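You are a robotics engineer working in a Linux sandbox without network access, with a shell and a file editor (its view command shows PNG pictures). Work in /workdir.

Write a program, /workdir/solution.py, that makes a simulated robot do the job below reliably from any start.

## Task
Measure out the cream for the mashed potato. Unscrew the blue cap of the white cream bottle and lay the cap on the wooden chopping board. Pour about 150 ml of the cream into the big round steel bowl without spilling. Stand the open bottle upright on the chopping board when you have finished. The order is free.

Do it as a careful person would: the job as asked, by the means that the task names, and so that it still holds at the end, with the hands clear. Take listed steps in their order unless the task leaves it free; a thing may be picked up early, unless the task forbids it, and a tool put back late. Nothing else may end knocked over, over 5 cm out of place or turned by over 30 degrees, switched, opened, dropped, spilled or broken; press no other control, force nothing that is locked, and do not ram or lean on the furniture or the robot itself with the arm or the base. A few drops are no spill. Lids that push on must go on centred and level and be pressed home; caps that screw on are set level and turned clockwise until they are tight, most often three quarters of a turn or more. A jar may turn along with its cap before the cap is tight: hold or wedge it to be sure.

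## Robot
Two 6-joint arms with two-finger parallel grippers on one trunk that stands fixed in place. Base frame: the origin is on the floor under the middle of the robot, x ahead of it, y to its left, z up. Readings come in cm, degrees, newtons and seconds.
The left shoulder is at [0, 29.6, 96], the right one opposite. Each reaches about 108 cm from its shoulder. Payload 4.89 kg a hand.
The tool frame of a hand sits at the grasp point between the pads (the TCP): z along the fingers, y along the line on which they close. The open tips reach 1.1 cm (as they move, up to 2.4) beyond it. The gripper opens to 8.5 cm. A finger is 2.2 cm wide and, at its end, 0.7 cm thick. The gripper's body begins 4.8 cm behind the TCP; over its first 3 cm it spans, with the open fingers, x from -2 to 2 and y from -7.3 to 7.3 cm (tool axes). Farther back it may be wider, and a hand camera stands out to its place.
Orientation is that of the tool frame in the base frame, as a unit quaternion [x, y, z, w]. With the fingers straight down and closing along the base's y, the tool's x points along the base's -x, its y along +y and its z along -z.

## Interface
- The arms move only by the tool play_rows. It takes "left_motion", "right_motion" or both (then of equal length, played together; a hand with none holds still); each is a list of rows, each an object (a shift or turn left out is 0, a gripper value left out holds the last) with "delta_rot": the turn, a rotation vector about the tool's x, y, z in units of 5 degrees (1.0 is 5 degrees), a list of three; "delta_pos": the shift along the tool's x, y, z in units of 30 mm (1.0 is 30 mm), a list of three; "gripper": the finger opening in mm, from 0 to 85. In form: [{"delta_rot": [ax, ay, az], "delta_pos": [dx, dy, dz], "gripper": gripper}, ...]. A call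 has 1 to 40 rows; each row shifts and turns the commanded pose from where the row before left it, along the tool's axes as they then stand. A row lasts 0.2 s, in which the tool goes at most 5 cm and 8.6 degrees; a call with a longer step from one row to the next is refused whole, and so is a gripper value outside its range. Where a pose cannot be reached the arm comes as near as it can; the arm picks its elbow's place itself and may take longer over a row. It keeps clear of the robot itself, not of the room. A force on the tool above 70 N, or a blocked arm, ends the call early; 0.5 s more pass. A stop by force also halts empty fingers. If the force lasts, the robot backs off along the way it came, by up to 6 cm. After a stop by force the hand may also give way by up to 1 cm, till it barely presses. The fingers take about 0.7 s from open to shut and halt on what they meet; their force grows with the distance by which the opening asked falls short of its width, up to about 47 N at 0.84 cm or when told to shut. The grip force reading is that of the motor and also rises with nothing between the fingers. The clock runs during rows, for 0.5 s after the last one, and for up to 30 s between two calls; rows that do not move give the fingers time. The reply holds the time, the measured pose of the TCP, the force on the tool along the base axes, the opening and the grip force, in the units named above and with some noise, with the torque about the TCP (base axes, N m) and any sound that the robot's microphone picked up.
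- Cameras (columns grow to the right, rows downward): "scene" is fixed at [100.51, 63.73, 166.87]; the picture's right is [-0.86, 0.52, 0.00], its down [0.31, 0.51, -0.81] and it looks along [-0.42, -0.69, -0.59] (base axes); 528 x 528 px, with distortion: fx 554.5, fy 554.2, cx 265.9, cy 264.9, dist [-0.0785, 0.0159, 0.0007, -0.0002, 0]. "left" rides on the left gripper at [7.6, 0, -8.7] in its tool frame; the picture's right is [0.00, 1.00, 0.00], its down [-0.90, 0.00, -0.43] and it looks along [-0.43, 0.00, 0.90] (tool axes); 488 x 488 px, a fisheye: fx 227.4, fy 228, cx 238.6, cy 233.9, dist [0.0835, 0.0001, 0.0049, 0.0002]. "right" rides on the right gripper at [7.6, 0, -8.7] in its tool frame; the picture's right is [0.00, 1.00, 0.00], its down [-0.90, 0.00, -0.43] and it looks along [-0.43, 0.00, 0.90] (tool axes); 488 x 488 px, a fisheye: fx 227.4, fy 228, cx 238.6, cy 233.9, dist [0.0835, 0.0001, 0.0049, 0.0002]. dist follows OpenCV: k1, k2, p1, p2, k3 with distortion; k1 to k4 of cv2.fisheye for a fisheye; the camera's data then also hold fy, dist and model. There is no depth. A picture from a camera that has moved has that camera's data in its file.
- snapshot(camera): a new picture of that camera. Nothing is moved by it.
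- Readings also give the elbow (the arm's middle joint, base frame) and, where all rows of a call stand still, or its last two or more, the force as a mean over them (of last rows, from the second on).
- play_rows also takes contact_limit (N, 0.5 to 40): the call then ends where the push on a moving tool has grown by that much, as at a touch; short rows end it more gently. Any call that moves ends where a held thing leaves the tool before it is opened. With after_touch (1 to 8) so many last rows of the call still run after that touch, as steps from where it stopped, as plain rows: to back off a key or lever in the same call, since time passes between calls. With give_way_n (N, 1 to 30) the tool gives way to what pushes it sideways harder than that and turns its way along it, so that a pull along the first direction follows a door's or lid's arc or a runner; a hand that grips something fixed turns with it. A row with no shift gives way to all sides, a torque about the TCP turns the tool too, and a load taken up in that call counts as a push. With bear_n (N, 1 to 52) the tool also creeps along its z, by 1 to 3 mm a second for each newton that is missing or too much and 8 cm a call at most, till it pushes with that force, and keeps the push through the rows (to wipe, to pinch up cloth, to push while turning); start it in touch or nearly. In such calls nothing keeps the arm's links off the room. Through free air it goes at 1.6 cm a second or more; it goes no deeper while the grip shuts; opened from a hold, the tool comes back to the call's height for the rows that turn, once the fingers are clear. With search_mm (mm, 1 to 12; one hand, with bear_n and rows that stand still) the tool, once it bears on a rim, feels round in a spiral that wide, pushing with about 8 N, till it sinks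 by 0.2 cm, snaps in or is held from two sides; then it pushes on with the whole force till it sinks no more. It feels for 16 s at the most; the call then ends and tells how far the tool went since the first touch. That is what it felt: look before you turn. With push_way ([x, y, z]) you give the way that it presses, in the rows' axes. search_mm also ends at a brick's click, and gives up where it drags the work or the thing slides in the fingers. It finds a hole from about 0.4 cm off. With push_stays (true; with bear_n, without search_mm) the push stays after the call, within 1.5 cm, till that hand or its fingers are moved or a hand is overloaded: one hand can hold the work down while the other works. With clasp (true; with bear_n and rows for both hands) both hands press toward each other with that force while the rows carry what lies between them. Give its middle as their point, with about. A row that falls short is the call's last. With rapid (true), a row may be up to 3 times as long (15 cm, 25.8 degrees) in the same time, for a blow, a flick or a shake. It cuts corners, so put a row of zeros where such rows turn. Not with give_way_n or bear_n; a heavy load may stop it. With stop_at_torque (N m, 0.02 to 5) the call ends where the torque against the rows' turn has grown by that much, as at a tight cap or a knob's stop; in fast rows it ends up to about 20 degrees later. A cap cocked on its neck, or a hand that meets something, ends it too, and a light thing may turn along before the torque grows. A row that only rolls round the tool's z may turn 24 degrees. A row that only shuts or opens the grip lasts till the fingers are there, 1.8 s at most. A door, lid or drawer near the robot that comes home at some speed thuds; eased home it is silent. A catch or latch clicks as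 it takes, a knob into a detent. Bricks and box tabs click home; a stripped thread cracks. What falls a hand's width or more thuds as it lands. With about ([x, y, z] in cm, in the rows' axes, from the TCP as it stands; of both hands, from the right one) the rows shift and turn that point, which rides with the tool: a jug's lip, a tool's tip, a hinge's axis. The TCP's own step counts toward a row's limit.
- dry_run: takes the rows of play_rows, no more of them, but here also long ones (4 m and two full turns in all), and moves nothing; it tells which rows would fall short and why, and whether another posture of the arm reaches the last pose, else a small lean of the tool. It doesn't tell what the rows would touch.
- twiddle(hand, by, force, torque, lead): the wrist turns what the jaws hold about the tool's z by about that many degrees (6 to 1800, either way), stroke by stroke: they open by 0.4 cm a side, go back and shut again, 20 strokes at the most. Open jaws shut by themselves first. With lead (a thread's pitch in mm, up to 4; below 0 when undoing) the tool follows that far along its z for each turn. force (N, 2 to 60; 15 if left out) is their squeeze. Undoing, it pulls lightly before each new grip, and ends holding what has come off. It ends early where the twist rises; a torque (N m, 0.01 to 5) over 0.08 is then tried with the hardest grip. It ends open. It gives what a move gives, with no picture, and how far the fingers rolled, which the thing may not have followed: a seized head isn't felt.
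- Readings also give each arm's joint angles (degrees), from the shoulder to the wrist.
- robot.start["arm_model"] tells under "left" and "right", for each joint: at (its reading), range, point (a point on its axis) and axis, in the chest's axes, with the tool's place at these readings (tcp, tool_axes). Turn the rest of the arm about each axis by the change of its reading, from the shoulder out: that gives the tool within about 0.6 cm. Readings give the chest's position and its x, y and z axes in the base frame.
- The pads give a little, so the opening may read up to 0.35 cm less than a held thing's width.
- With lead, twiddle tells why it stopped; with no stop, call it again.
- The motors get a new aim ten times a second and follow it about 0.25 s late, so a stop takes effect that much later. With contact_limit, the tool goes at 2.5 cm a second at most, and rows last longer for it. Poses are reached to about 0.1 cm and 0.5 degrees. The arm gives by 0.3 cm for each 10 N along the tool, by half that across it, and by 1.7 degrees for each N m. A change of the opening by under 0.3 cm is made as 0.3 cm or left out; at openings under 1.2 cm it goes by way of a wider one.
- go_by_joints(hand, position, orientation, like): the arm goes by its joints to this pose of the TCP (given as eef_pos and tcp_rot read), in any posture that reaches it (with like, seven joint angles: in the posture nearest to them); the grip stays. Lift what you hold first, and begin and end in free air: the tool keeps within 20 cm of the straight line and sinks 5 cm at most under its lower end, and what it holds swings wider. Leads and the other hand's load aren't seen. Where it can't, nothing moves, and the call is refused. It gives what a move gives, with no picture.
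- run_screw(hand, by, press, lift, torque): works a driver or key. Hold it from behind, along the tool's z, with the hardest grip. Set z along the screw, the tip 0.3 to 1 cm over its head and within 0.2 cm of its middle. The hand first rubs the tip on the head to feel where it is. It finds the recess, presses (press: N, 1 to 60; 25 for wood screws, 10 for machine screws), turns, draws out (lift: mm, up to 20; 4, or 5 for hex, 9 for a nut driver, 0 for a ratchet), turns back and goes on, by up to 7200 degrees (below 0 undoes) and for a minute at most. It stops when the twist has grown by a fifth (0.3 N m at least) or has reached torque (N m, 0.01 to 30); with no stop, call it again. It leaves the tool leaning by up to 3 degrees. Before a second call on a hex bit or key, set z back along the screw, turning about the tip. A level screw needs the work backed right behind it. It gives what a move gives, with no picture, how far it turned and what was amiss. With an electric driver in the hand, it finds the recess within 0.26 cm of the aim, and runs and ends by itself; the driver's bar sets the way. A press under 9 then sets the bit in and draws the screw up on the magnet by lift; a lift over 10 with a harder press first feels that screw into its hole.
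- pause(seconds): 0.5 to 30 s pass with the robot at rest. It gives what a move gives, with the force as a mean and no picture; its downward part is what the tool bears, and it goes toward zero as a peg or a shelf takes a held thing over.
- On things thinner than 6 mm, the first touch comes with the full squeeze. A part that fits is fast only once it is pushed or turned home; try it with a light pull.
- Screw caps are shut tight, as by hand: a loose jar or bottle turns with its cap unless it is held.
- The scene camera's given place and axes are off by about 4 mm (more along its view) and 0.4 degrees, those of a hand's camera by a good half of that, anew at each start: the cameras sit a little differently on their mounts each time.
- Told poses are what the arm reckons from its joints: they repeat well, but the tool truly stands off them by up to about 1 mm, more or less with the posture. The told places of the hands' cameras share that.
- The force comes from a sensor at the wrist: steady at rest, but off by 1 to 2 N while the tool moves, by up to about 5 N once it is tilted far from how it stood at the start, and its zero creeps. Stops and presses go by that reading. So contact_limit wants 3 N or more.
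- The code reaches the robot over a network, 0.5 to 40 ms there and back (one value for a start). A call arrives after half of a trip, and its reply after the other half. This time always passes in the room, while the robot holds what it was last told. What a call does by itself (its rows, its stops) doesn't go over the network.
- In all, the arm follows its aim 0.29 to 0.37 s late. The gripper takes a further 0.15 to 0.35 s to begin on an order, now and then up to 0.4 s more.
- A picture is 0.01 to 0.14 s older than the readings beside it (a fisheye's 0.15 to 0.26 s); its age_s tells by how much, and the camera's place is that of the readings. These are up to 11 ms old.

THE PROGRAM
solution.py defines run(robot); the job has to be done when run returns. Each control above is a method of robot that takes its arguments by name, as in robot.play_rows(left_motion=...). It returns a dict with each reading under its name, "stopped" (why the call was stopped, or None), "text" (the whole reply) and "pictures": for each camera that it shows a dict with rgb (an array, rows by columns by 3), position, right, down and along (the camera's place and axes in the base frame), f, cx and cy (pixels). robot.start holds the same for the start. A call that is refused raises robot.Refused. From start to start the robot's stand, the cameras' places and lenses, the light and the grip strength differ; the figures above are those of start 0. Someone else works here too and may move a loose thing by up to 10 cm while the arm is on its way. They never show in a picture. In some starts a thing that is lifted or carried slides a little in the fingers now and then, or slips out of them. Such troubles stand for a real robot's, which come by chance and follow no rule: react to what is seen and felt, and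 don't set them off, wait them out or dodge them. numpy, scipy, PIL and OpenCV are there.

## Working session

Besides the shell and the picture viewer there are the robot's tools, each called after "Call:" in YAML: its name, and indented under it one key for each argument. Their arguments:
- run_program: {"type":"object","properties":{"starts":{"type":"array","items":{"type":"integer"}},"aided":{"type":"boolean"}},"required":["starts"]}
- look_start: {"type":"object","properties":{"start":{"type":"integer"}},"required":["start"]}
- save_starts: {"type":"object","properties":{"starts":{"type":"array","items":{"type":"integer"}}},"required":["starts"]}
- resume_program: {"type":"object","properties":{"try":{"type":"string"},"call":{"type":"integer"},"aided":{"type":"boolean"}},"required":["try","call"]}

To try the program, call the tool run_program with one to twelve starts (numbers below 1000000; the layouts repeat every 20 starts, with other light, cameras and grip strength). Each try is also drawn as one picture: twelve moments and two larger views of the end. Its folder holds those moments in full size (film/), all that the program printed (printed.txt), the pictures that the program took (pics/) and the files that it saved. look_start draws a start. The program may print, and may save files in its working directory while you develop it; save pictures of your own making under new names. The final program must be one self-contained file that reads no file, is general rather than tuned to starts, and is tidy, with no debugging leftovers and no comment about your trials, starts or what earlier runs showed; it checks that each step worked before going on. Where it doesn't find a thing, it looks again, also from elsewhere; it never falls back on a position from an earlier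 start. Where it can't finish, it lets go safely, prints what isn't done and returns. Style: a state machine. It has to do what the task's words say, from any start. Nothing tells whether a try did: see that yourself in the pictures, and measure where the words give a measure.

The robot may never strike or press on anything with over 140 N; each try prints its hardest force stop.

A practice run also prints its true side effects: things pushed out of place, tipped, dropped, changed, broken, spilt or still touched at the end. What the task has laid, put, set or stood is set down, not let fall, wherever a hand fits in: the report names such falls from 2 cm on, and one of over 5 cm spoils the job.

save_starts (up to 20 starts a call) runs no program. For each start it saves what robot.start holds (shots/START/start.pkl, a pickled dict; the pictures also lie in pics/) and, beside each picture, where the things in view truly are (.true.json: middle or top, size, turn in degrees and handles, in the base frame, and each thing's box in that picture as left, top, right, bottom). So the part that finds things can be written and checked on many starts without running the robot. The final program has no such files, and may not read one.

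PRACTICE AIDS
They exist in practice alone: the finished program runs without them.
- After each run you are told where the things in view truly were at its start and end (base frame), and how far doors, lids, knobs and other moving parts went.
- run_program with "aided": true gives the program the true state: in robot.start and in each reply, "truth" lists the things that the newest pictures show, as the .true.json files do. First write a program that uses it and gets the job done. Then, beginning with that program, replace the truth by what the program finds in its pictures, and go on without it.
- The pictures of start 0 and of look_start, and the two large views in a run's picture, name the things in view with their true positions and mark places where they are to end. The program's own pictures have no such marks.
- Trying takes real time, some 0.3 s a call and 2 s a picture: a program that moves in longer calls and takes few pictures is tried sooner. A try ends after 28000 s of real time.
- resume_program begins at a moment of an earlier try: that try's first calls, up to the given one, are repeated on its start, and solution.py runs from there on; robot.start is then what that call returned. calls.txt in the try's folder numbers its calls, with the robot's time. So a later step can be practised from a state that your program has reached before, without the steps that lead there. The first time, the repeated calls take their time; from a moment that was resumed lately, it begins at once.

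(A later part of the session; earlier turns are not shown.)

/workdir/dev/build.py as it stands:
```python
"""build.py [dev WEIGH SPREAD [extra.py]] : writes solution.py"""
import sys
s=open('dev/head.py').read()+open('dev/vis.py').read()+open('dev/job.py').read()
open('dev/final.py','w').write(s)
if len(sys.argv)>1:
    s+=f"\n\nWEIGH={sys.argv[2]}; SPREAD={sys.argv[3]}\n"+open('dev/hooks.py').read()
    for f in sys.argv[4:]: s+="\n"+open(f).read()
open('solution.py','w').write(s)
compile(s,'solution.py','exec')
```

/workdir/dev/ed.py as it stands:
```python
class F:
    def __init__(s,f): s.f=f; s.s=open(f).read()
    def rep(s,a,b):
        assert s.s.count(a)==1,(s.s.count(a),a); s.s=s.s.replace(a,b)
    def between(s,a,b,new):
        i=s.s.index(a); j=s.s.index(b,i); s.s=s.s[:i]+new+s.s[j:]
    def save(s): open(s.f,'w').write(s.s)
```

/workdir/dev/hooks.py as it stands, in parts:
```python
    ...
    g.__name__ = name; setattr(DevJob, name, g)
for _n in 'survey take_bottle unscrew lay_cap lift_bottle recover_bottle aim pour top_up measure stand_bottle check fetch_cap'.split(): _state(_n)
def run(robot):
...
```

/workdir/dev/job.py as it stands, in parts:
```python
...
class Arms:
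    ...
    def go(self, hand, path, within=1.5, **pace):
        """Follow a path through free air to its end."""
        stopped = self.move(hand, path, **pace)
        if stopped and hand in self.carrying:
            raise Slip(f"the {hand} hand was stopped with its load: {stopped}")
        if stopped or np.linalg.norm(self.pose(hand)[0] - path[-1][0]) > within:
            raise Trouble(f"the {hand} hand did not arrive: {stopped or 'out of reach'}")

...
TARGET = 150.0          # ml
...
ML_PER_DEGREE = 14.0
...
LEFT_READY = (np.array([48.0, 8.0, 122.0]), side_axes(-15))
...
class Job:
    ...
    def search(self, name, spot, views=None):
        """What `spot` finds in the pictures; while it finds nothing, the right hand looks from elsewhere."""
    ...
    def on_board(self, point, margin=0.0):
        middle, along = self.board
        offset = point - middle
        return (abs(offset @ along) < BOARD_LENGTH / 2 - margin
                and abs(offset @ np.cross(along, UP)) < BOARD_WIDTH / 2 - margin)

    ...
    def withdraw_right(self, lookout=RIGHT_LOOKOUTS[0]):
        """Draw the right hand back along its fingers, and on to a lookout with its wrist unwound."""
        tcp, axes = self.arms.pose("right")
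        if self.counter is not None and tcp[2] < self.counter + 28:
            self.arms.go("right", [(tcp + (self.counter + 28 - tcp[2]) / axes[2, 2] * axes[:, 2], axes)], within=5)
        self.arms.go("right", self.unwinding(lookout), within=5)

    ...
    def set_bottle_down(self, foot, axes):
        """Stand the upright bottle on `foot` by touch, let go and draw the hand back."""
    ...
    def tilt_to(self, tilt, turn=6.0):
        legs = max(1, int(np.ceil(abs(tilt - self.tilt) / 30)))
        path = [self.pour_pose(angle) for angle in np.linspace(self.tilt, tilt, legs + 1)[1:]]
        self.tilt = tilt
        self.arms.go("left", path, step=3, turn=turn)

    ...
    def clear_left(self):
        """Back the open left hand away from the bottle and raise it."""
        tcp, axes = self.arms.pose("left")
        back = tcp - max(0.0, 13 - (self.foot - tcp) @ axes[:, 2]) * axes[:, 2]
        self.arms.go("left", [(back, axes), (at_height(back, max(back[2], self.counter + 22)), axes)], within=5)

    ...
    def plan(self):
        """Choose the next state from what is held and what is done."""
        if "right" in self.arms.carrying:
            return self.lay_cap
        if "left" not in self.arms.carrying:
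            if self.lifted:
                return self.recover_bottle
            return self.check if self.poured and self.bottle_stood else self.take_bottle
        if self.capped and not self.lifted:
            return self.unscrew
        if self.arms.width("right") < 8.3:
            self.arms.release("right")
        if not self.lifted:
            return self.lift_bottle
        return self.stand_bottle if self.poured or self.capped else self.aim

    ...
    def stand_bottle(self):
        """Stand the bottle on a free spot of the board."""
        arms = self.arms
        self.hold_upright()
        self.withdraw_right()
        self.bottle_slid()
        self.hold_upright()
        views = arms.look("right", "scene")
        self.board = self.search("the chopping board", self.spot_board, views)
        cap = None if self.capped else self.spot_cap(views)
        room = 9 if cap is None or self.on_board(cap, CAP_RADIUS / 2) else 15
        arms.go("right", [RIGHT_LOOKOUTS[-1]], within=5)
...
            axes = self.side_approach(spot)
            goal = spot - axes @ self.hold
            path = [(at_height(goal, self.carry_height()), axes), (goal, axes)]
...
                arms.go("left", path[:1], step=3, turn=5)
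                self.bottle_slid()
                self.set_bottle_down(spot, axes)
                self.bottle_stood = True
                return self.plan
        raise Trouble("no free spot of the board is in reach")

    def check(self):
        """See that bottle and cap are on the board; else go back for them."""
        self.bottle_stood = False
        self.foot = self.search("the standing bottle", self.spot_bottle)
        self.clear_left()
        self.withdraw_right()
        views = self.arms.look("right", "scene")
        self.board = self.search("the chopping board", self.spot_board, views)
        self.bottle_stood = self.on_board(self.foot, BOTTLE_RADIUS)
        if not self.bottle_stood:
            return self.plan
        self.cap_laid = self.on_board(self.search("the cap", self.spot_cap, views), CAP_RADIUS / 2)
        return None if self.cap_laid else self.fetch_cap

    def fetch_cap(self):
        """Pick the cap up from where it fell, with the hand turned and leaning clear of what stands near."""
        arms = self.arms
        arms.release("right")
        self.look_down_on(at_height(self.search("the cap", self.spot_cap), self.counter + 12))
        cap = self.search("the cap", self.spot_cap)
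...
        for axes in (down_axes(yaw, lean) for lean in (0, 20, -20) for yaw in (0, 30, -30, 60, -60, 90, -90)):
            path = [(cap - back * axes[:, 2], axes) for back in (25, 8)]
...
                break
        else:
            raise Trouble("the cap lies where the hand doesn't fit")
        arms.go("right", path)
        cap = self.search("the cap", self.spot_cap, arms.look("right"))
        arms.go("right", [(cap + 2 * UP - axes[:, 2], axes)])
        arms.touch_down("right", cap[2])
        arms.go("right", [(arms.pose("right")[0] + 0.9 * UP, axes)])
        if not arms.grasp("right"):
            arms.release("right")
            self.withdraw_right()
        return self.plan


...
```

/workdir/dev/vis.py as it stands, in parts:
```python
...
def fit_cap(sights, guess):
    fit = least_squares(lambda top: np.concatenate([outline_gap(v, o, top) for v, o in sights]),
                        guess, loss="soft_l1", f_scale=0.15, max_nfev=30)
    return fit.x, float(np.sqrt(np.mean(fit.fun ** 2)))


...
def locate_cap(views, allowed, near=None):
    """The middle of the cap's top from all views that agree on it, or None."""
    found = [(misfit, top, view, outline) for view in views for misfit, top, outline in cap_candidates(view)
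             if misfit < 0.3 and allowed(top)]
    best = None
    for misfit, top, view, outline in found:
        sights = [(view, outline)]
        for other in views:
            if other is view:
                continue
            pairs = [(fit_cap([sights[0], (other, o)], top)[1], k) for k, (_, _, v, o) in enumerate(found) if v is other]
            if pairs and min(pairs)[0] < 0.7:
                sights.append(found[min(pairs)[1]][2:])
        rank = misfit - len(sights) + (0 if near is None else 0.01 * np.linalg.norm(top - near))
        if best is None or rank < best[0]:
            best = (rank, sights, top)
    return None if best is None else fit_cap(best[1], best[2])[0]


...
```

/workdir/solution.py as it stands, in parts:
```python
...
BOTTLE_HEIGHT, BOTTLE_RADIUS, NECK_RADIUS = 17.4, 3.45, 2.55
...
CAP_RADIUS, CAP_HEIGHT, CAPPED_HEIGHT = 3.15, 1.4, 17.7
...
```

```bash
cd /workdir && cat > /tmp/e6.py <<'EOF'
import sys; sys.path.insert(0,'dev')
from ed import F
f=F('dev/job.py')
f.rep("return self.check if self.poured and self.bottle_stood else self.take_bottle","return self.check_cap if self.poured and self.bottle_stood else self.take_bottle")
f.rep('''                self.set_bottle_down(spot, axes)
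                self.bottle_stood = True
                return self.plan
''','''                self.set_bottle_down(spot, axes)
                return self.check_bottle
''')
f.between('''    def check(self):''','''    def fetch_cap(self):''','''    def check_bottle(self):
        """See that the bottle stands on the board, and draw the left hand clear."""
        self.foot = self.search("the standing bottle", self.spot_bottle)
        self.clear_left()
        self.arms.go("left", [LEFT_READY], within=5)
        self.withdraw_right()
        self.board = self.search("the chopping board", self.spot_board)
        self.bottle_stood = self.on_board(self.foot, BOTTLE_RADIUS)
        return self.plan

    def check_cap(self):
        """See that the cap lies on the board; that ends the job."""
        self.withdraw_right()
        self.cap_laid = False
        self.cap_laid = self.on_board(self.search("the cap", self.spot_cap), CAP_RADIUS / 2)
        return None if self.cap_laid else self.fetch_cap

''')
f.save()
f=F('dev/hooks.py'); f.rep("stand_bottle check fetch_cap","stand_bottle check_bottle check_cap fetch_cap"); f.save()
EOF
python /tmp/e6.py; python dev/build.py; sed -n '/^class Job/,$p' solution.py; awk 'length>120{print FILENAME": "FNR": "length}' solution.py; wc -l solution.py
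```

```text
class Job:
    """A state machine: each state is a method that returns the next one."""

    def __init__(self, robot):
        self.robot = robot
        self.arms = Arms(robot)
        self.counter = None         # the height of the work top
        self.rim = None             # the middle of the bowl's rim
        self.board = None           # the middle of the board's top and the way of its length
        self.mills = []
        self.foot = None            # where the bottle last stood
        self.hold = None            # the bottle's foot in the left tool's frame
        self.lifted = False
        self.tilt = 0.0
        self.steepest = FIRST_TILT
        self.millilitres = 0.0
        self.capped = True
        self.poured = False
        self.cap_laid = False
        self.bottle_stood = False

    def run(self):
        visits = Counter()
        state = self.survey
        try:
            while state is not None:
                visits[state.__name__] += state != self.plan
                if visits[state.__name__] > MOST_VISITS:
                    raise Trouble(f"the step '{state.__name__}' keeps failing")
                try:
                    state = state()
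                except Slip as slip:
                    print(slip)
                    state = self.plan
        except (Trouble, self.robot.Refused) as trouble:
            print("Giving up:", trouble)
            self.let_go()
        self.report()

    def report(self):
        steps = {"unscrew the cap": not self.capped, "lay the cap on the board": self.cap_laid,
                 "pour about 150 ml": abs(self.millilitres - TARGET) < 0.2 * TARGET,
                 "stand the open bottle on the board": self.bottle_stood and not self.capped}
        missing = [step for step, done in steps.items() if not done]
        print("Not done: " + "; ".join(missing) + "." if missing else "All done.",
              f"The bowl holds about {self.millilitres:.0f} ml.")

    # -- finding things

    def search(self, name, spot, views=None):
        """What `spot` finds in the pictures; while it finds nothing, the right hand looks from elsewhere."""
        found = spot(views or self.arms.look("right", "scene"))
        for lookout in RIGHT_LOOKOUTS:
            if found is None:
                self.withdraw_right(lookout)
                found = spot(self.arms.look("right", "left", "scene"))
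        if found is None:
            raise Trouble(f"{name} is not to be seen")
        return found

    def spot_cap(self, views):
        low, high = (70, 130) if self.counter is None else (self.counter - 3, self.counter + 40)
        return locate_cap(views, lambda top: 35 < top[0] < 110 and abs(top[1]) < 75 and low < top[2] < high, self.foot)

    def spot_bowl(self, views):
        """The best ring in any view; a fainter one will do where the bowl was last seen."""
        rings = [find_bowl(view, self.foot, 70, self.counter) for view in views]
        rings = [(score + 0.15 * (self.rim is not None and level_distance(rim, self.rim) < 3), rim)
                 for rim, score in rings]
        score, rim = max(rings, key=lambda ring: ring[0])
        return rim if score > 0.45 else None

    def spot_board(self, views):
        *board, score = max((find_board(view, self.foot, 45, self.counter) for view in views),
                            key=lambda found: found[2])
        return board if score > 0.55 else None

    def spot_bottle(self, views):
        """The foot of the standing bottle: by its cap, or by its outline in the left hand's picture."""
        if self.capped:
            top = self.spot_cap(views)
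            return None if top is None else top - CAPPED_HEIGHT * UP
        for reach in (2.5, 12.0):
            foot, score = fit_bottle(self.arms.look("left")[0], self.foot, np.eye(3), (reach, reach, 0.5))
            if score > 0.5:
                return foot
        return None

    def on_board(self, point, margin=0.0):
        middle, along = self.board
        offset = point - middle
        return (abs(offset @ along) < BOARD_LENGTH / 2 - margin
                and abs(offset @ np.cross(along, UP)) < BOARD_WIDTH / 2 - margin)

    def board_spots(self, *offsets):
        middle, along = self.board
        along = along if along[1] > 0 else -along
        return [middle + left * along + ahead * np.cross(along, UP) for left, ahead in offsets]

    def obstacles(self):
        return [(self.rim, BOWL_RADIUS)] + [(mill, MILL_RADIUS) for mill in self.mills]

    def side_approach(self, foot):
        """The left tool's axes for a bottle at `foot`: about in line with the shoulder, clear of other things."""
        way = foot - LEFT_SHOULDER
        natural = np.degrees(np.arctan2(way[1], way[0])) + 10
        azimuth = max(natural + np.arange(-10, 41, 5), key=lambda angle: -0.02 * abs(angle - natural)
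                      + min(1.5, clearance(foot, side_axes(angle), SIDE_BALLS, self.obstacles())))
        return side_axes(azimuth)

    # -- small deeds

    def withdraw_right(self, lookout=RIGHT_LOOKOUTS[0]):
        """Draw the right hand back along its fingers, and on to a lookout with its wrist unwound."""
        tcp, axes = self.arms.pose("right")
        if self.counter is not None and tcp[2] < self.counter + 28:
            self.arms.go("right", [(tcp + (self.counter + 28 - tcp[2]) / axes[2, 2] * axes[:, 2], axes)], within=5)
        self.arms.go("right", self.unwinding(lookout), within=5)

    def unwinding(self, pose):
        """A path for the right hand to a pose with the fingers down that undoes the wrist's turns."""
        yaw = self.arms.yaw("right")
        if abs(yaw) < 140:
            return [pose]
        return [((self.arms.pose("right")[0] + pose[0]) / 2, down_axes(yaw / 2)), pose]

    def look_down_on(self, top):
        self.arms.go("right", self.unwinding((top + [-4, -4, 17], down_axes(0, 10))), within=8)

    def carry_height(self):
        """The left TCP's height at which the bottle passes over the bowl and the mills."""
        return self.counter + MILL_HEIGHT + 2 - self.hold[0]

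    def bottle_slid(self):
        """See where the upright bottle now hangs in the fingers; True if it has slid too far."""
        view = self.arms.look("left")[0]
        tcp, axes = self.arms.pose("left")
        if self.capped:
            top = self.spot_cap([view])
            if top is not None:
                self.hold[0] = top[2] - CAPPED_HEIGHT - tcp[2]
        else:
            foot, score = fit_bottle(view, tcp + axes @ self.hold - 2 * UP, axes.T, (4.0, 0.3, 1.0))
            if score > 0.5:
                self.hold = (foot - tcp) @ axes
        return -self.hold[0] > GRIP_HEIGHT + SLIDE_LIMIT

    def set_bottle_down(self, foot, axes):
        """Stand the upright bottle on `foot` by touch, let go and draw the hand back."""
        arms = self.arms
        goal = foot - axes @ self.hold
        height = arms.pose("left")[0][2]
        arms.go("left", [(at_height(goal, height), axes), (at_height(goal, min(height, goal[2] + 3)), axes)],
                step=3, turn=5)
        arms.touch_down("left", goal[2])
        tcp, axes = arms.pose("left")
        self.foot, self.lifted = tcp + axes @ self.hold, False
        arms.release("left")
        arms.go("left", [(tcp - 13 * axes[:, 2] + 0.3 * UP, axes)], step=3)

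    def set_cap_down(self):
        """Carry the cap to the board, unwinding the wrist and low once past the bottle; lay it down by touch."""
        arms = self.arms
        spots = self.board_spots((-7, 0), (-11, 0), (7, 0), (11, 0))
        spot = next((spot for spot in spots if level_distance(spot, self.foot) > 14), spots[0])
        tcp, axes = arms.pose("right")
        high, low = max(tcp[2], self.foot[2] + CAPPED_HEIGHT + TIP_REACH + 1), spot[2] + TIP_REACH + 2
        way = at_height(spot - tcp, 0) / max(level_distance(spot, tcp), 16)
        past = tcp + 16 * way
        if (past - self.foot) @ way < 14 or not self.on_board(past, CAP_RADIUS):
            past = spot
        path = [at_height(tcp, high), at_height(past, high), at_height(past, low), at_height(spot, low)]
        turns = Rotation.from_rotvec(np.outer([0, -0.2, -0.4, -0.6], arms.yaw("right") * UP), degrees=True)
        arms.go("right", list(zip(path, turns.as_matrix() @ axes)), step=3.5, within=3)
        arms.touch_down("right", spot[2] + TIP_REACH)
        arms.release("right")
        self.cap_laid = True

    def pour_pose(self, tilt):
        """The left hand's pose that keeps the bottle's lip near the bowl's middle at this tilt."""
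        upright = side_axes(POUR_AZIMUTH)
        axes = upright @ Rotation.from_euler("z", tilt, degrees=True).as_matrix()
        lip = axes @ (self.hold + [BOTTLE_HEIGHT, NECK_RADIUS, 0])
        hang = -(axes @ (self.hold + [0, BOTTLE_RADIUS, 0]))[2]
        return at_height(self.rim - 2.5 * upright[:, 1] - lip, self.counter + BOWL_HEIGHT + max(hang + 3, 9.7)), axes

    def tilt_to(self, tilt, turn=6.0):
        legs = max(1, int(np.ceil(abs(tilt - self.tilt) / 30)))
        path = [self.pour_pose(angle) for angle in np.linspace(self.tilt, tilt, legs + 1)[1:]]
        self.tilt = tilt
        self.arms.go("left", path, step=3, turn=turn)

    def hold_upright(self):
        """Right the bottle and raise it to where it can be carried."""
        if self.tilt:
            self.tilt_to(0)
        tcp, axes = self.arms.pose("left")
        if tcp[2] < self.carry_height() - 0.3:
            self.arms.go("left", [(at_height(tcp, self.carry_height()), axes)], step=2)

    def stop_flow(self):
        self.steepest = max(self.steepest, self.tilt)
        self.tilt_to(self.tilt - 16, turn=8.4)

    def gauge(self, heaping=0.0):
        """The ml in the bowl from the width of the pool in the right hand's picture; None if the bowl has moved."""
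        view = self.arms.look("right")[0]
        if fit_rim(view, self.rim) is None:
            return None
        radius, score = fit_pool(view, self.rim)
        return float(np.interp(radius + heaping, POOL_RADII, POOL_VOLUMES)) if score > 0.3 else 0.0

    def cap_on_bottle(self):
        return cap_share(self.arms.look("left")[0], self.foot + CAPPED_HEIGHT * UP) > 0.2

    def let_go(self):
        """Set down whatever is held and draw the hands clear, as far as that goes."""
        arms = self.arms

        def attempt(deed, *arguments):
            try:
                deed(*arguments)
            except (Trouble, Slip, self.robot.Refused) as trouble:
                print("While letting go:", trouble)

        if "right" in arms.carrying:
            attempt(self.set_cap_down)
        attempt(arms.put_down, "right")
        attempt(self.withdraw_right)
        if "left" in arms.carrying and self.lifted:
            attempt(self.hold_upright)
            attempt(self.set_bottle_down, self.foot, self.side_approach(self.foot))
        attempt(arms.put_down, "left")
        if self.hold is not None:
            attempt(self.clear_left)

    def clear_left(self):
        """Back the open left hand away from the bottle and raise it."""
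        tcp, axes = self.arms.pose("left")
        back = tcp - max(0.0, 13 - (self.foot - tcp) @ axes[:, 2]) * axes[:, 2]
        self.arms.go("left", [(back, axes), (at_height(back, max(back[2], self.counter + 22)), axes)], within=5)

    # -- states

    def survey(self):
        """Find the bottle, the bowl and the board, and bring the left hand level."""
        arms = self.arms
        for hand, lookout in (("right", RIGHT_LOOKOUTS[0]), ("left", LEFT_LOOKOUT)):
            arms.release(hand)
            arms.go(hand, [lookout], within=5)
        views = arms.look("right", "left", "scene")
        self.look_down_on(self.search("the bottle's blue cap", self.spot_cap, views))
        self.foot = self.search("the bottle", self.spot_bottle)
        self.counter = self.foot[2]
        self.rim = self.search("the steel bowl", self.spot_bowl, views)
        self.board = self.search("the chopping board", self.spot_board, views)
        arms.call("go_by_joints", hand="left", position=LEFT_READY[0].tolist(), like=LEFT_READY_JOINTS,
                  orientation=Rotation.from_matrix(LEFT_READY[1]).as_quat().tolist())
        if np.linalg.norm(arms.pose("left")[0] - LEFT_READY[0]) > 3:
            raise Trouble("the left hand did not come level")
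        return self.plan

    def plan(self):
        """Choose the next state from what is held and what is done."""
        if "right" in self.arms.carrying:
            return self.lay_cap
        if "left" not in self.arms.carrying:
            if self.lifted:
                return self.recover_bottle
            return self.check_cap if self.poured and self.bottle_stood else self.take_bottle
        if self.capped and not self.lifted:
            return self.unscrew
        if self.arms.width("right") < 8.3:
            self.arms.release("right")
        if not self.lifted:
            return self.lift_bottle
        return self.stand_bottle if self.poured or self.capped else self.aim

    def take_bottle(self):
        """Bring the left hand round the bottle, looking again at each stage of the way in, and grip it."""
        arms = self.arms
        self.bottle_stood = False
        if self.capped:
            self.look_down_on(self.foot + CAPPED_HEIGHT * UP)
        views = arms.look("right", "scene")
        self.rim = self.search("the steel bowl", self.spot_bowl, views)
        self.mills = [mill for view in views for mill in find_mills(view, self.foot, self.counter)]
        axes = self.side_approach(self.foot)
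        stages = [(13, 0), (7, 0), (0, 0)]
        if arms.pose("left")[0][2] > self.foot[2] + 15:
            stages.insert(0, (18, 10))
        for back, up in stages:
            arms.go("left", [(self.foot + (GRIP_HEIGHT + up) * UP - back * axes[:, 2], axes)], step=3.5, within=1 + up)
            views = arms.look("right", "left", "scene") if self.capped else arms.look("left")
            aimed, self.foot = self.foot, self.search("the bottle", self.spot_bottle, views)
            if level_distance(self.foot, aimed) > 1.5 + back / 7:
                self.clear_left()
                return self.take_bottle
        if level_distance(self.foot, aimed) > 0.4:
            arms.go("left", [(self.foot + GRIP_HEIGHT * UP, axes)])
        if not self.on_board(self.foot):
            self.counter = self.foot[2]
        tcp, axes = arms.pose("left")
        self.hold = (self.foot - tcp) @ axes * [1, 0, 1]
        if not arms.grasp("left") or arms.width("left") < 2 * BOTTLE_RADIUS - 0.6:
            arms.release("left")
            self.clear_left()
        return self.plan

    def unscrew(self):
        """Turn the cap off with the right hand while the left holds the bottle, and lift it clear."""
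        arms = self.arms
        arms.release("right")
        top = self.foot + CAPPED_HEIGHT * UP
        self.look_down_on(top)
        if not self.cap_on_bottle():
            self.capped = False
            return self.plan
        if not arms.reaches("right", [(top + 6 * UP, down_axes())]):
            return self.lift_bottle
        self.board = self.search("the chopping board", self.spot_board)
        arms.go("right", [(top + 6 * UP, down_axes())])
        seen = locate_cap(arms.look("right", "left"), lambda point: np.linalg.norm(point - top) < 3)
        if seen is None:
            return self.unscrew
        arms.go("right", [(seen + 3 * UP, down_axes())])
        if not arms.move("right", [(seen - 0.2 * UP, down_axes())], step=0.8, contact_limit=6):
            for force in (40, 60):
                if not arms.holds("right"):
                    arms.call("twiddle", hand="right", by=-720, force=force, torque=2.5, lead=-3)
        tcp, axes = arms.pose("right")
        clear = [(at_height(tcp, seen[2] + TIP_REACH + 1.2), axes)]
        if arms.holds("right") and not arms.move("right", clear, step=0.7, contact_limit=10) and arms.holds("right"):
            arms.carrying.add("right")
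            self.capped = False
        else:
            arms.release("right")
            arms.go("right", [(at_height(tcp, seen[2] + 6), axes)])
        return self.plan

    def lay_cap(self):
        """Lay the held cap on the board."""
        self.set_cap_down()
        self.withdraw_right()
        cap = self.spot_cap(self.arms.look("right", "scene"))
        self.cap_laid = cap is not None and self.on_board(cap, CAP_RADIUS / 2)
        return self.plan

    def lift_bottle(self):
        """Raise the bottle in two stages; if it slides in the fingers, stand it back to take it anew."""
        arms = self.arms
        self.withdraw_right()
        if not self.capped and self.cap_on_bottle():
            self.capped = True
            return self.plan
        tcp, axes = arms.pose("left")
        self.lifted = True
        for goal in (tcp + 2.5 * UP, at_height(tcp - 3 * axes[:, 2], self.carry_height())):
            arms.go("left", [(goal, axes)], step=2)
            if self.bottle_slid():
                self.set_bottle_down(self.foot, axes)
                break
        return self.plan

    def recover_bottle(self):
        """The bottle has left the fingers: open them and back off, to look for it where it came down."""
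        arms = self.arms
        if self.tilt:
            raise Trouble("the bottle fell while it was tilted")
        below = arms.pose("left")[0]
        self.foot = at_height(below, self.counter + BOARD_HEIGHT * self.on_board(below))
        self.lifted = False
        arms.release("left")
        self.clear_left()
        return self.take_bottle

    def aim(self):
        """Bring the upright bottle over the bowl, and the right hand's camera to where it sees into it."""
        arms = self.arms
        self.hold_upright()
        self.withdraw_right()
        self.rim = self.search("the steel bowl", self.spot_bowl)
        tcp, axes = self.pour_pose(0)
        arms.go("left", [(at_height(tcp, self.carry_height()), axes)], step=3, turn=5)
        if self.bottle_slid() and -self.hold[0] > GRIP_HEIGHT + 2 * SLIDE_LIMIT:
            self.hold_upright()
            self.set_bottle_down(self.foot, self.side_approach(self.foot))
            return self.plan
        way = side_axes(WATCH_AZIMUTH)[:, 2]
        arms.go("right", [(self.rim - 30 * way + 17 * UP, side_axes(WATCH_AZIMUTH, 60)),
                          (self.rim - 11 * way + 10.5 * UP, side_axes(WATCH_AZIMUTH, 45))], within=10)
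        view = arms.look("right")[0]
        rim = fit_rim(view, find_bowl(view, self.rim, 12, self.counter)[0])
        if rim is None or np.linalg.norm(rim - self.rim) > 4:
            return self.aim
        self.rim = rim
        return self.measure if self.millilitres else self.pour

    def pour(self):
        """Tip the bottle in steps that shrink as the pool nears its mark, then tip it back to stop the flow."""
        self.tilt_to(max(FIRST_TILT, self.steepest - 4))
        while True:
            level = self.gauge(HEAPING)
            self.millilitres = level or self.millilitres
            if level is None or level >= TARGET - AFTERFLOW or self.tilt >= LAST_TILT:
                break
            step = np.clip(0.2 * (TARGET - level) / ML_PER_DEGREE, 0.6, 2.0) if level else 2.5
            self.tilt_to(self.tilt + step)
        self.stop_flow()
        return self.aim if level is None else self.measure

    def top_up(self):
        """Add a dash, by a short dip a little past the steepest tilt so far."""
        self.tilt_to(self.steepest + 0.5 * (TARGET - self.millilitres) / ML_PER_DEGREE)
        self.arms.pause(0.6)
        self.stop_flow()
        return self.measure

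    def measure(self):
        """Gauge the pool at rest; pour on if it is short."""
        levels = []
        for seconds in (1.5, 0.5, 0.5):
            self.arms.pause(seconds)
            levels.append(self.gauge())
        if None in levels:
            return self.aim
        self.millilitres = float(np.median(levels))
        short = TARGET - self.millilitres
        if short > TOLERANCE and self.steepest < LAST_TILT:
            return self.pour if short > TARGET / 2 else self.top_up
        self.poured = True
        return self.plan

    def stand_bottle(self):
        """Stand the bottle on a free spot of the board."""
        arms = self.arms
        self.hold_upright()
        self.withdraw_right()
        self.bottle_slid()
        self.hold_upright()
        views = arms.look("right", "scene")
        self.board = self.search("the chopping board", self.spot_board, views)
        cap = None if self.capped else self.spot_cap(views)
        room = 9 if cap is None or self.on_board(cap, CAP_RADIUS / 2) else 15
        arms.go("right", [RIGHT_LOOKOUTS[-1]], within=5)
        for spot in self.board_spots((5, -2), (10, -5), (12, 3), (2, -7), (0, 3), (-5, -4)):
            axes = self.side_approach(spot)
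            goal = spot - axes @ self.hold
            path = [(at_height(goal, self.carry_height()), axes), (goal, axes)]
            if (cap is None or level_distance(cap, spot) > room) and arms.reaches("left", path):
                arms.go("left", path[:1], step=3, turn=5)
                self.bottle_slid()
                self.set_bottle_down(spot, axes)
                return self.check_bottle
        raise Trouble("no free spot of the board is in reach")

    def check_bottle(self):
        """See that the bottle stands on the board, and draw the left hand clear."""
        self.foot = self.search("the standing bottle", self.spot_bottle)
        self.clear_left()
        self.arms.go("left", [LEFT_READY], within=5)
        self.withdraw_right()
        self.board = self.search("the chopping board", self.spot_board)
        self.bottle_stood = self.on_board(self.foot, BOTTLE_RADIUS)
        return self.plan

    def check_cap(self):
        """See that the cap lies on the board; that ends the job."""
        self.withdraw_right()
        self.cap_laid = False
        self.cap_laid = self.on_board(self.search("the cap", self.spot_cap), CAP_RADIUS / 2)
        return None if self.cap_laid else self.fetch_cap

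    def fetch_cap(self):
        """Pick the cap up from where it fell, with the hand turned and leaning clear of what stands near."""
        arms = self.arms
        arms.release("right")
        self.look_down_on(at_height(self.search("the cap", self.spot_cap), self.counter + 12))
        cap = self.search("the cap", self.spot_cap)
        obstacles = self.obstacles() + [(self.foot + BOTTLE_HEIGHT * UP, BOTTLE_RADIUS)]
        for axes in (down_axes(yaw, lean) for lean in (0, 20, -20) for yaw in (0, 30, -30, 60, -60, 90, -90)):
            path = [(cap - back * axes[:, 2], axes) for back in (25, 8)]
            if clearance(cap, axes, DOWN_BALLS, obstacles) > 0.1 and arms.reaches("right", path):
                break
        else:
            raise Trouble("the cap lies where the hand doesn't fit")
        arms.go("right", path)
        cap = self.search("the cap", self.spot_cap, arms.look("right"))
        arms.go("right", [(cap + 2 * UP - axes[:, 2], axes)])
        arms.touch_down("right", cap[2])
        arms.go("right", [(arms.pose("right")[0] + 0.9 * UP, axes)])
        if not arms.grasp("right"):
            arms.release("right")
            self.withdraw_right()
        return self.plan


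def run(robot):
    Job(robot).run()
solution.py: 143: 121
1041 solution.py
```

```bash
cd /workdir && cat > /tmp/e7.py <<'EOF'
import sys; sys.path.insert(0,'dev')
from ed import F
f=F('dev/job.py')
f.rep('''        self.cap_laid = False
        self.cap_laid = self.on_board(''','''        self.cap_laid = self.on_board(''')
f.rep('''            step = np.clip(0.2 * (TARGET - level) / ML_PER_DEGREE, 0.6, 2.0) if level else 2.5
            self.tilt_to(self.tilt + step)
''','''            step = np.clip(0.2 * (TARGET - self.millilitres) / ML_PER_DEGREE, 0.6, 2.0)
            self.tilt_to(self.tilt + (step if self.millilitres else 2.5))
''')
f.save()
f=F('dev/vis.py')
f.rep('''            pairs = [(fit_cap([sights[0], (other, o)], top)[1], k) for k, (_, _, v, o) in enumerate(found) if v is other]
            if pairs and min(pairs)[0] < 0.7:
                sights.append(found[min(pairs)[1]][2:])
''','''            matches = [candidate[2:] for candidate in found if candidate[2] is other]
            misfits = [fit_cap([sights[0], match], top)[1] for match in matches]
            if matches and min(misfits) < 0.7:
                sights.append(matches[np.argmin(misfits)])
''')
f.save()
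EOF
python /tmp/e7.py; python dev/build.py; awk 'length>120{print FILENAME": "FNR": "length}' solution.py; python dev/mock.py | tail -3; grep -nE "open\(|pickle|truth|import " solution.py; cp solution.py dev/v1.py
```

```text
Giving up: the step 'lay_cap' keeps failing
All done. The bowl holds about 147 ml.
6:from collections import Counter
8:import cv2
9:import numpy as np
10:from scipy.ndimage import gaussian_filter1d, map_coordinates
11:from scipy.optimize import least_squares, minimize
12:from scipy.signal import fftconvolve
13:from scipy.spatial.transform import Rotation
```

Call:
run_program:
  starts: [30,31,32,33,34,35,36,37,38,39,40,41]

```text
start 30: the program ran to its end; ended at 172 s after 153 calls; force stops 0; side effects: none; picture: runs/012_start30/film.png
truly, at the start (base frame, cm): cream bottle middle [70.8, -3.5, 98.7], turned 65.0 degrees; steel mixing bowl middle [73.0, 27.0, 95.9], turned 90.0 degrees; chopping board top [73.0, -29.8, 93.2], turned 90.0 degrees; cream cap middle [70.8, -3.5, 107.0], turned 65.0 degrees; salt mill head middle [78.5, -2.0, 102.2], turned to 0.0 degrees (shut 0.0, open 360.0)
truly, at the end (base frame, cm): cream bottle middle [72.7, -26.2, 102.0], turned 56.0 degrees; steel mixing bowl middle [73.0, 27.0, 95.9], turned 90.0 degrees; chopping board top [73.0, -29.8, 93.2], turned 90.0 degrees; salt mill head middle [78.5, -2.0, 102.2], turned to 0.0 degrees (shut 0.0, open 360.0); cream cap middle [72.1, -36.6, 94.0], turned -48.0 degrees; end-grain chopping board middle [73.0, -29.8, 91.6], turned 88.0 degrees; salt mill middle [78.5, -2.0, 94.9], turned 90.0 degrees; pepper mill head middle [85.8, -2.8, 102.2], turned to 0.0 degrees (shut 0.0, open 360.0)
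truly, parts that move: salt mill head turns from 0 (shut) to 360 (open) degrees: 0 at the start, 0 to 0 on the way, 0 at the end; pepper mill head turns from 0 (shut) to 360 (open) degrees: 0 at the start, 0 to 0 on the way, 0 at the end
All done. The bowl holds about 144 ml.

start 31: the program ran to its end; ended at 172 s after 148 calls; force stops 0; side effects: none; picture: runs/012_start31/film.png
truly, at the start (base frame, cm): cream bottle middle [65.8, -3.5, 98.7], turned 65.0 degrees; steel mixing bowl middle [68.0, 27.0, 95.9], turned 90.0 degrees; chopping board top [68.0, -29.8, 93.2], turned 90.0 degrees; cream cap middle [65.8, -3.5, 107.0], turned 65.0 degrees
truly, at the end (base frame, cm): cream bottle middle [66.8, -24.5, 102.0], turned 54.0 degrees; steel mixing bowl middle [68.0, 27.0, 95.9], turned 90.0 degrees; chopping board top [68.0, -29.8, 93.2], turned 90.0 degrees; salt mill head middle [73.5, -2.0, 102.2], turned to 0.0 degrees (shut 0.0, open 360.0); cream cap middle [67.3, -36.5, 94.0], turned -46.0 degrees; salt mill middle [73.5, -2.0, 94.9], turned 90.0 degrees; end-grain chopping board middle [68.0, -29.8, 91.6], turned 88.0 degrees; pepper mill head middle [80.8, -2.8, 102.2], turned to 0.0 degrees (shut 0.0, open 360.0); pepper mill middle [80.8, -2.8, 94.9], turned 90.0 degrees
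truly, parts that move: salt mill head turns from 0 (shut) to 360 (open) degrees: 0 at the start, 0 to 0 on the way, 0 at the end; pepper mill head turns from 0 (shut) to 360 (open) degrees: 0 at the start, 0 to 0 on the way, 0 at the end
All done. The bowl holds about 146 ml.

start 32: the program ran to its end; ended at 167 s after 150 calls; force stops 0; side effects: none; picture: runs/012_start32/film.png
truly, at the start (base frame, cm): cream bottle middle [65.8, -8.5, 98.7], turned 65.0 degrees; steel mixing bowl middle [68.0, 22.0, 95.9], turned 90.0 degrees; chopping board top [68.0, -34.8, 93.2], turned 90.0 degrees; cream cap middle [65.8, -8.5, 107.0], turned 65.0 degrees
truly, at the end (base frame, cm): cream bottle middle [66.1, -29.8, 102.0], turned 53.0 degrees; steel mixing bowl middle [68.0, 22.0, 95.9], turned 90.0 degrees; chopping board top [68.0, -34.8, 93.2], turned 90.0 degrees; salt mill head middle [73.5, -7.0, 102.2], turned to 0.0 degrees (shut 0.0, open 360.0); cream cap middle [67.5, -42.4, 94.0], turned -47.0 degrees; end-grain chopping board middle [68.0, -34.8, 91.6], turned 88.0 degrees; salt mill middle [73.5, -7.0, 94.9], turned 90.0 degrees; pepper mill head middle [80.8, -7.8, 102.2], turned to 0.0 degrees (shut 0.0, open 360.0); pepper mill middle [80.8, -7.8, 94.9], turned 90.0 degrees
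truly, parts that move: salt mill head turns from 0 (shut) to 360 (open) degrees: 0 at the start, 0 to 0 on the way, 0 at the end; pepper mill head turns from 0 (shut) to 360 (open) degrees: 0 at the start, 0 to 0 on the way, 0 at the end
All done. The bowl holds about 151 ml.

start 33: the program ran to its end; ended at 166 s after 148 calls; force stops 0; side effects: none; picture: runs/012_start33/film.png
truly, at the start (base frame, cm): cream bottle middle [60.8, -3.5, 98.7], turned 65.0 degrees; steel mixing bowl middle [63.0, 27.0, 95.9], turned 90.0 degrees; chopping board top [63.0, -29.8, 93.2], turned 90.0 degrees; cream cap middle [60.8, -3.5, 107.0], turned 65.0 degrees; salt mill head middle [68.5, -2.0, 102.2], turned to 0.0 degrees (shut 0.0, open 360.0); end-grain chopping board middle [63.0, -29.8, 91.6], turned 87.0 degrees; salt mill middle [68.5, -2.0, 94.9], turned 90.0 degrees; pepper mill head middle [75.8, -2.8, 102.2], turned to 0.0 degrees (shut 0.0, open 360.0); pepper mill middle [75.8, -2.8, 94.9], turned 90.0 degrees
truly, at the end (base frame, cm): cream bottle middle [61.7, -25.3, 102.0], turned 52.0 degrees; steel mixing bowl middle [63.0, 27.0, 95.9], turned 90.0 degrees; chopping board top [63.0, -29.8, 93.2], turned 90.0 degrees; salt mill head middle [68.5, -2.0, 102.2], turned to 0.0 degrees (shut 0.0, open 360.0); salt mill middle [68.5, -2.0, 94.9], turned 90.0 degrees; pepper mill head middle [75.8, -2.8, 102.2], turned to 0.0 degrees (shut 0.0, open 360.0); cream cap middle [62.3, -37.1, 94.0], turned -48.0 degrees; end-grain chopping board middle [63.0, -29.8, 91.6], turned 88.0 degrees; pepper mill middle [75.8, -2.8, 94.9], turned 90.0 degrees; butter block middle [65.0, -58.2, 93.2]
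truly, parts that move: salt mill head turns from 0 (shut) to 360 (open) degrees: 0 at the start, 0 to 0 on the way, 0 at the end; pepper mill head turns from 0 (shut) to 360 (open) degrees: 0 at the start, 0 to 0 on the way, 0 at the end
All done. The bowl holds about 150 ml.

start 34: the program ran to its end; ended at 170 s after 152 calls; force stops 0; side effects: none; picture: runs/012_start34/film.png
truly, at the start (base frame, cm): cream bottle middle [70.8, -3.5, 98.7], turned 65.0 degrees; steel mixing bowl middle [73.0, 27.0, 95.9], turned 90.0 degrees; chopping board top [73.0, -29.8, 93.2], turned 90.0 degrees; cream cap middle [70.8, -3.5, 107.0], turned 65.0 degrees; end-grain chopping board middle [73.0, -29.8, 91.6], turned 87.0 degrees
truly, at the end (base frame, cm): cream bottle middle [71.1, -25.5, 102.0], turned 55.0 degrees; steel mixing bowl middle [73.0, 27.0, 95.9], turned 90.0 degrees; chopping board top [73.0, -29.8, 93.2], turned 90.0 degrees; salt mill head middle [78.5, -2.0, 102.2], turned to 0.0 degrees (shut 0.0, open 360.0); cream cap middle [72.4, -37.5, 94.0], turned -47.0 degrees; end-grain chopping board middle [73.0, -29.8, 91.6], turned 87.0 degrees; salt mill middle [78.5, -2.0, 94.9], turned 90.0 degrees; pepper mill head middle [85.8, -2.8, 102.2], turned to 0.0 degrees (shut 0.0, open 360.0)
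truly, parts that move: salt mill head turns from 0 (shut) to 360 (open) degrees: 0 at the start, 0 to 0 on the way, 0 at the end; pepper mill head turns from 0 (shut) to 360 (open) degrees: 0 at the start, 0 to 0 on the way, 0 at the end
All done. The bowl holds about 154 ml.

start 35: the program ran to its end; ended at 173 s after 155 calls; force stops 0; side effects: none; picture: runs/012_start35/film.png
truly, at the start (base frame, cm): cream bottle middle [65.8, -3.5, 98.7], turned 65.0 degrees; steel mixing bowl middle [68.0, 27.0, 95.9], turned 90.0 degrees; chopping board top [68.0, -29.8, 93.2], turned 90.0 degrees; cream cap middle [65.8, -3.5, 107.0], turned 65.0 degrees; salt mill head middle [73.5, -2.0, 102.2], turned to 0.0 degrees (shut 0.0, open 360.0); end-grain chopping board middle [68.0, -29.8, 91.6], turned 88.0 degrees
truly, at the end (base frame, cm): cream bottle middle [66.1, -25.0, 102.0], turned 52.0 degrees; steel mixing bowl middle [68.0, 27.0, 95.9], turned 90.0 degrees; chopping board top [68.0, -29.8, 93.2], turned 90.0 degrees; salt mill head middle [73.5, -2.0, 102.2], turned to 0.0 degrees (shut 0.0, open 360.0); cream cap middle [67.5, -37.0, 94.0], turned -47.0 degrees; salt mill middle [73.5, -2.0, 94.9], turned 90.0 degrees; end-grain chopping board middle [68.0, -29.8, 91.6], turned 88.0 degrees; pepper mill head middle [80.8, -2.8, 102.2], turned to 0.0 degrees (shut 0.0, open 360.0); pepper mill middle [80.8, -2.8, 94.9], turned 90.0 degrees
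truly, parts that move: salt mill head turns from 0 (shut) to 360 (open) degrees: 0 at the start, 0 to 0 on the way, 0 at the end; pepper mill head turns from 0 (shut) to 360 (open) degrees: 0 at the start, 0 to 0 on the way, 0 at the end
All done. The bowl holds about 156 ml.

start 36: the program ran to its end; ended at 176 s after 155 calls; force stops 0; side effects: none; picture: runs/012_start36/film.png
truly, at the start (base frame, cm): cream bottle middle [70.8, -3.5, 98.7], turned 65.0 degrees; steel mixing bowl middle [73.0, 27.0, 95.9], turned 90.0 degrees; chopping board top [73.0, -29.8, 93.2], turned 90.0 degrees; cream cap middle [70.8, -3.5, 107.0], turned 65.0 degrees; salt mill head middle [78.5, -2.0, 102.2], turned to 0.0 degrees (shut 0.0, open 360.0); end-grain chopping board middle [73.0, -29.8, 91.6], turned 88.0 degrees; salt mill middle [78.5, -2.0, 94.9], turned 90.0 degrees
truly, at the end (base frame, cm): cream bottle middle [70.7, -26.7, 102.0], turned 54.0 degrees; steel mixing bowl middle [73.0, 27.0, 95.9], turned 90.0 degrees; chopping board top [73.0, -29.8, 93.2], turned 90.0 degrees; salt mill head middle [78.5, -2.0, 102.2], turned to 0.0 degrees (shut 0.0, open 360.0); cream cap middle [71.9, -38.8, 94.0], turned -48.0 degrees; salt mill middle [78.5, -2.0, 94.9], turned 90.0 degrees; end-grain chopping board middle [73.0, -29.8, 91.6], turned 88.0 degrees; pepper mill head middle [85.8, -2.8, 102.2], turned to 0.0 degrees (shut 0.0, open 360.0)
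truly, parts that move: salt mill head turns from 0 (shut) to 360 (open) degrees: 0 at the start, 0 to 0 on the way, 0 at the end; pepper mill head turns from 0 (shut) to 360 (open) degrees: 0 at the start, 0 to 0 on the way, 0 at the end
All done. The bowl holds about 148 ml.

start 37: the program ran to its end; ended at 175 s after 150 calls; force stops 0; side effects: none; picture: runs/012_start37/film.png
truly, at the start (base frame, cm): cream bottle middle [65.8, -3.5, 98.7], turned 65.0 degrees; steel mixing bowl middle [68.0, 27.0, 95.9], turned 90.0 degrees; chopping board top [68.0, -29.8, 93.2], turned 90.0 degrees; cream cap middle [65.8, -3.5, 107.0], turned 65.0 degrees
truly, at the end (base frame, cm): cream bottle middle [67.0, -25.6, 102.0], turned 53.0 degrees; steel mixing bowl middle [68.0, 27.0, 95.9], turned 90.0 degrees; chopping board top [68.0, -29.8, 93.2], turned 90.0 degrees; salt mill head middle [73.5, -2.0, 102.2], turned to 0.0 degrees (shut 0.0, open 360.0); cream cap middle [68.1, -37.4, 94.0], turned -47.0 degrees; salt mill middle [73.5, -2.0, 94.9], turned 90.0 degrees; end-grain chopping board middle [68.0, -29.8, 91.6], turned 88.0 degrees; pepper mill head middle [80.8, -2.8, 102.2], turned to 0.0 degrees (shut 0.0, open 360.0); pepper mill middle [80.8, -2.8, 94.9], turned 90.0 degrees
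truly, parts that move: salt mill head turns from 0 (shut) to 360 (open) degrees: 0 at the start, 0 to 0 on the way, 0 at the end; pepper mill head turns from 0 (shut) to 360 (open) degrees: 0 at the start, 0 to 0 on the way, 0 at the end
All done. The bowl holds about 144 ml.

start 38: the program ran to its end; ended at 176 s after 155 calls; force stops 0; side effects: none; picture: runs/012_start38/film.png
truly, at the start (base frame, cm): cream bottle middle [65.8, -3.5, 98.7], turned 65.0 degrees; steel mixing bowl middle [68.0, 27.0, 95.9], turned 90.0 degrees; chopping board top [68.0, -29.8, 93.2], turned 90.0 degrees; cream cap middle [65.8, -3.5, 107.0], turned 65.0 degrees; salt mill head middle [73.5, -2.0, 102.2], turned to 0.0 degrees (shut 0.0, open 360.0); salt mill middle [73.5, -2.0, 94.9], turned 90.0 degrees; pepper mill head middle [80.8, -2.8, 102.2], turned to 0.0 degrees (shut 0.0, open 360.0)
truly, at the end (base frame, cm): cream bottle middle [65.5, -26.0, 102.0], turned 53.0 degrees; steel mixing bowl middle [68.0, 27.0, 95.9], turned 90.0 degrees; chopping board top [68.0, -29.8, 93.2], turned 90.0 degrees; salt mill head middle [73.5, -2.0, 102.2], turned to 0.0 degrees (shut 0.0, open 360.0); cream cap middle [67.3, -37.1, 94.0], turned -47.0 degrees; salt mill middle [73.5, -2.0, 94.9], turned 90.0 degrees; pepper mill head middle [80.8, -2.8, 102.2], turned to 0.0 degrees (shut 0.0, open 360.0); end-grain chopping board middle [68.0, -29.8, 91.6], turned 88.0 degrees; pepper mill middle [80.8, -2.8, 94.9], turned 90.0 degrees
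truly, parts that move: salt mill head turns from 0 (shut) to 360 (open) degrees: 0 at the start, 0 to 0 on the way, 0 at the end; pepper mill head turns from 0 (shut) to 360 (open) degrees: 0 at the start, 0 to 0 on the way, 0 at the end
All done. The bowl holds about 154 ml.

start 39: the program ran to its end; ended at 132 s after 122 calls; force stops 0; side effects: mixing bowl was pushed out of place; picture: runs/012_start39/film.png
truly, at the start (base frame, cm): cream bottle middle [65.8, -3.5, 98.7], turned 65.0 degrees; steel mixing bowl middle [68.0, 27.0, 95.9], turned 90.0 degrees; chopping board top [68.0, -29.8, 93.2], turned 90.0 degrees; cream cap middle [65.8, -3.5, 107.0], turned 65.0 degrees
truly, at the end (base frame, cm): cream bottle middle [67.1, -4.2, 98.7], turned 72.0 degrees; steel mixing bowl middle [68.1, 48.3, 95.9], turned 103.0 degrees; chopping board top [68.0, -29.8, 93.2], turned 90.0 degrees; salt mill head middle [73.5, -2.0, 102.2], turned to -0.0 degrees (shut 0.0, open 360.0); salt mill middle [73.5, -2.0, 94.9], turned 90.0 degrees; pepper mill head middle [80.8, -2.8, 102.2], turned to 0.0 degrees (shut 0.0, open 360.0); end-grain chopping board middle [68.0, -29.8, 91.6], turned 88.0 degrees; pepper mill middle [80.8, -2.8, 94.9], turned 90.0 degrees; cream cap middle [66.9, -37.5, 94.0], turned -61.0 degrees
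truly, parts that move: salt mill head turns from 0 (shut) to 360 (open) degrees: 0 at the start, 0 to 0 on the way, -0 at the end; pepper mill head turns from 0 (shut) to 360 (open) degrees: 0 at the start, 0 to 0 on the way, 0 at the end
the left hand was stopped with its load: stopped in row 7 (left hand): the held thing left the tool; the commanded pose is now the measured one
Giving up: the bottle is not to be seen
Not done: pour about 150 ml; stand the open bottle on the board. The bowl holds about 0 ml.

start 40: the program ran to its end; ended at 173 s after 150 calls; force stops 0; side effects: none; picture: runs/012_start40/film.png
truly, at the start (base frame, cm): cream bottle middle [65.8, -8.5, 98.7], turned 65.0 degrees; steel mixing bowl middle [68.0, 22.0, 95.9], turned 90.0 degrees; chopping board top [68.0, -34.8, 93.2], turned 90.0 degrees; cream cap middle [65.8, -8.5, 107.0], turned 65.0 degrees
truly, at the end (base frame, cm): cream bottle middle [66.7, -30.5, 102.0], turned 52.0 degrees; steel mixing bowl middle [68.0, 22.0, 95.9], turned 90.0 degrees; chopping board top [68.0, -34.8, 93.2], turned 90.0 degrees; salt mill head middle [73.5, -7.0, 102.2], turned to 0.0 degrees (shut 0.0, open 360.0); cream cap middle [68.1, -42.5, 94.0], turned -46.0 degrees; end-grain chopping board middle [68.0, -34.8, 91.6], turned 88.0 degrees; salt mill middle [73.5, -7.0, 94.9], turned 90.0 degrees; pepper mill head middle [80.8, -7.8, 102.2], turned to 0.0 degrees (shut 0.0, open 360.0); pepper mill middle [80.8, -7.8, 94.9], turned 90.0 degrees
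truly, parts that move: salt mill head turns from 0 (shut) to 360 (open) degrees: 0 at the start, 0 to 0 on the way, 0 at the end; pepper mill head turns from 0 (shut) to 360 (open) degrees: 0 at the start, 0 to 0 on the way, 0 at the end
All done. The bowl holds about 156 ml.

start 41: the program ran to its end; ended at 171 s after 153 calls; force stops 0; side effects: none; picture: runs/012_start41/film.png
truly, at the start (base frame, cm): cream bottle middle [60.8, -3.5, 98.7], turned 65.0 degrees; steel mixing bowl middle [63.0, 27.0, 95.9], turned 90.0 degrees; chopping board top [63.0, -29.8, 93.2], turned 90.0 degrees; cream cap middle [60.8, -3.5, 107.0], turned 65.0 degrees; salt mill head middle [68.5, -2.0, 102.2], turned to 0.0 degrees (shut 0.0, open 360.0); salt mill middle [68.5, -2.0, 94.9], turned 90.0 degrees
truly, at the end (base frame, cm): cream bottle middle [61.6, -25.1, 102.0], turned 51.0 degrees; steel mixing bowl middle [63.0, 27.0, 95.9], turned 90.0 degrees; chopping board top [63.0, -29.8, 93.2], turned 90.0 degrees; salt mill head middle [68.5, -2.0, 102.2], turned to 0.0 degrees (shut 0.0, open 360.0); salt mill middle [68.5, -2.0, 94.9], turned 90.0 degrees; pepper mill head middle [75.8, -2.8, 102.2], turned to 0.0 degrees (shut 0.0, open 360.0); cream cap middle [63.0, -37.2, 94.0], turned -47.0 degrees; end-grain chopping board middle [63.0, -29.8, 91.6], turned 88.0 degrees; pepper mill middle [75.8, -2.8, 94.9], turned 90.0 degrees; butter block middle [65.0, -58.2, 93.2]
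truly, parts that move: salt mill head turns from 0 (shut) to 360 (open) degrees: 0 at the start, 0 to 0 on the way, 0 at the end; pepper mill head turns from 0 (shut) to 360 (open) degrees: 0 at the start, 0 to 0 on the way, 0 at the end
All done. The bowl holds about 143 ml.
```

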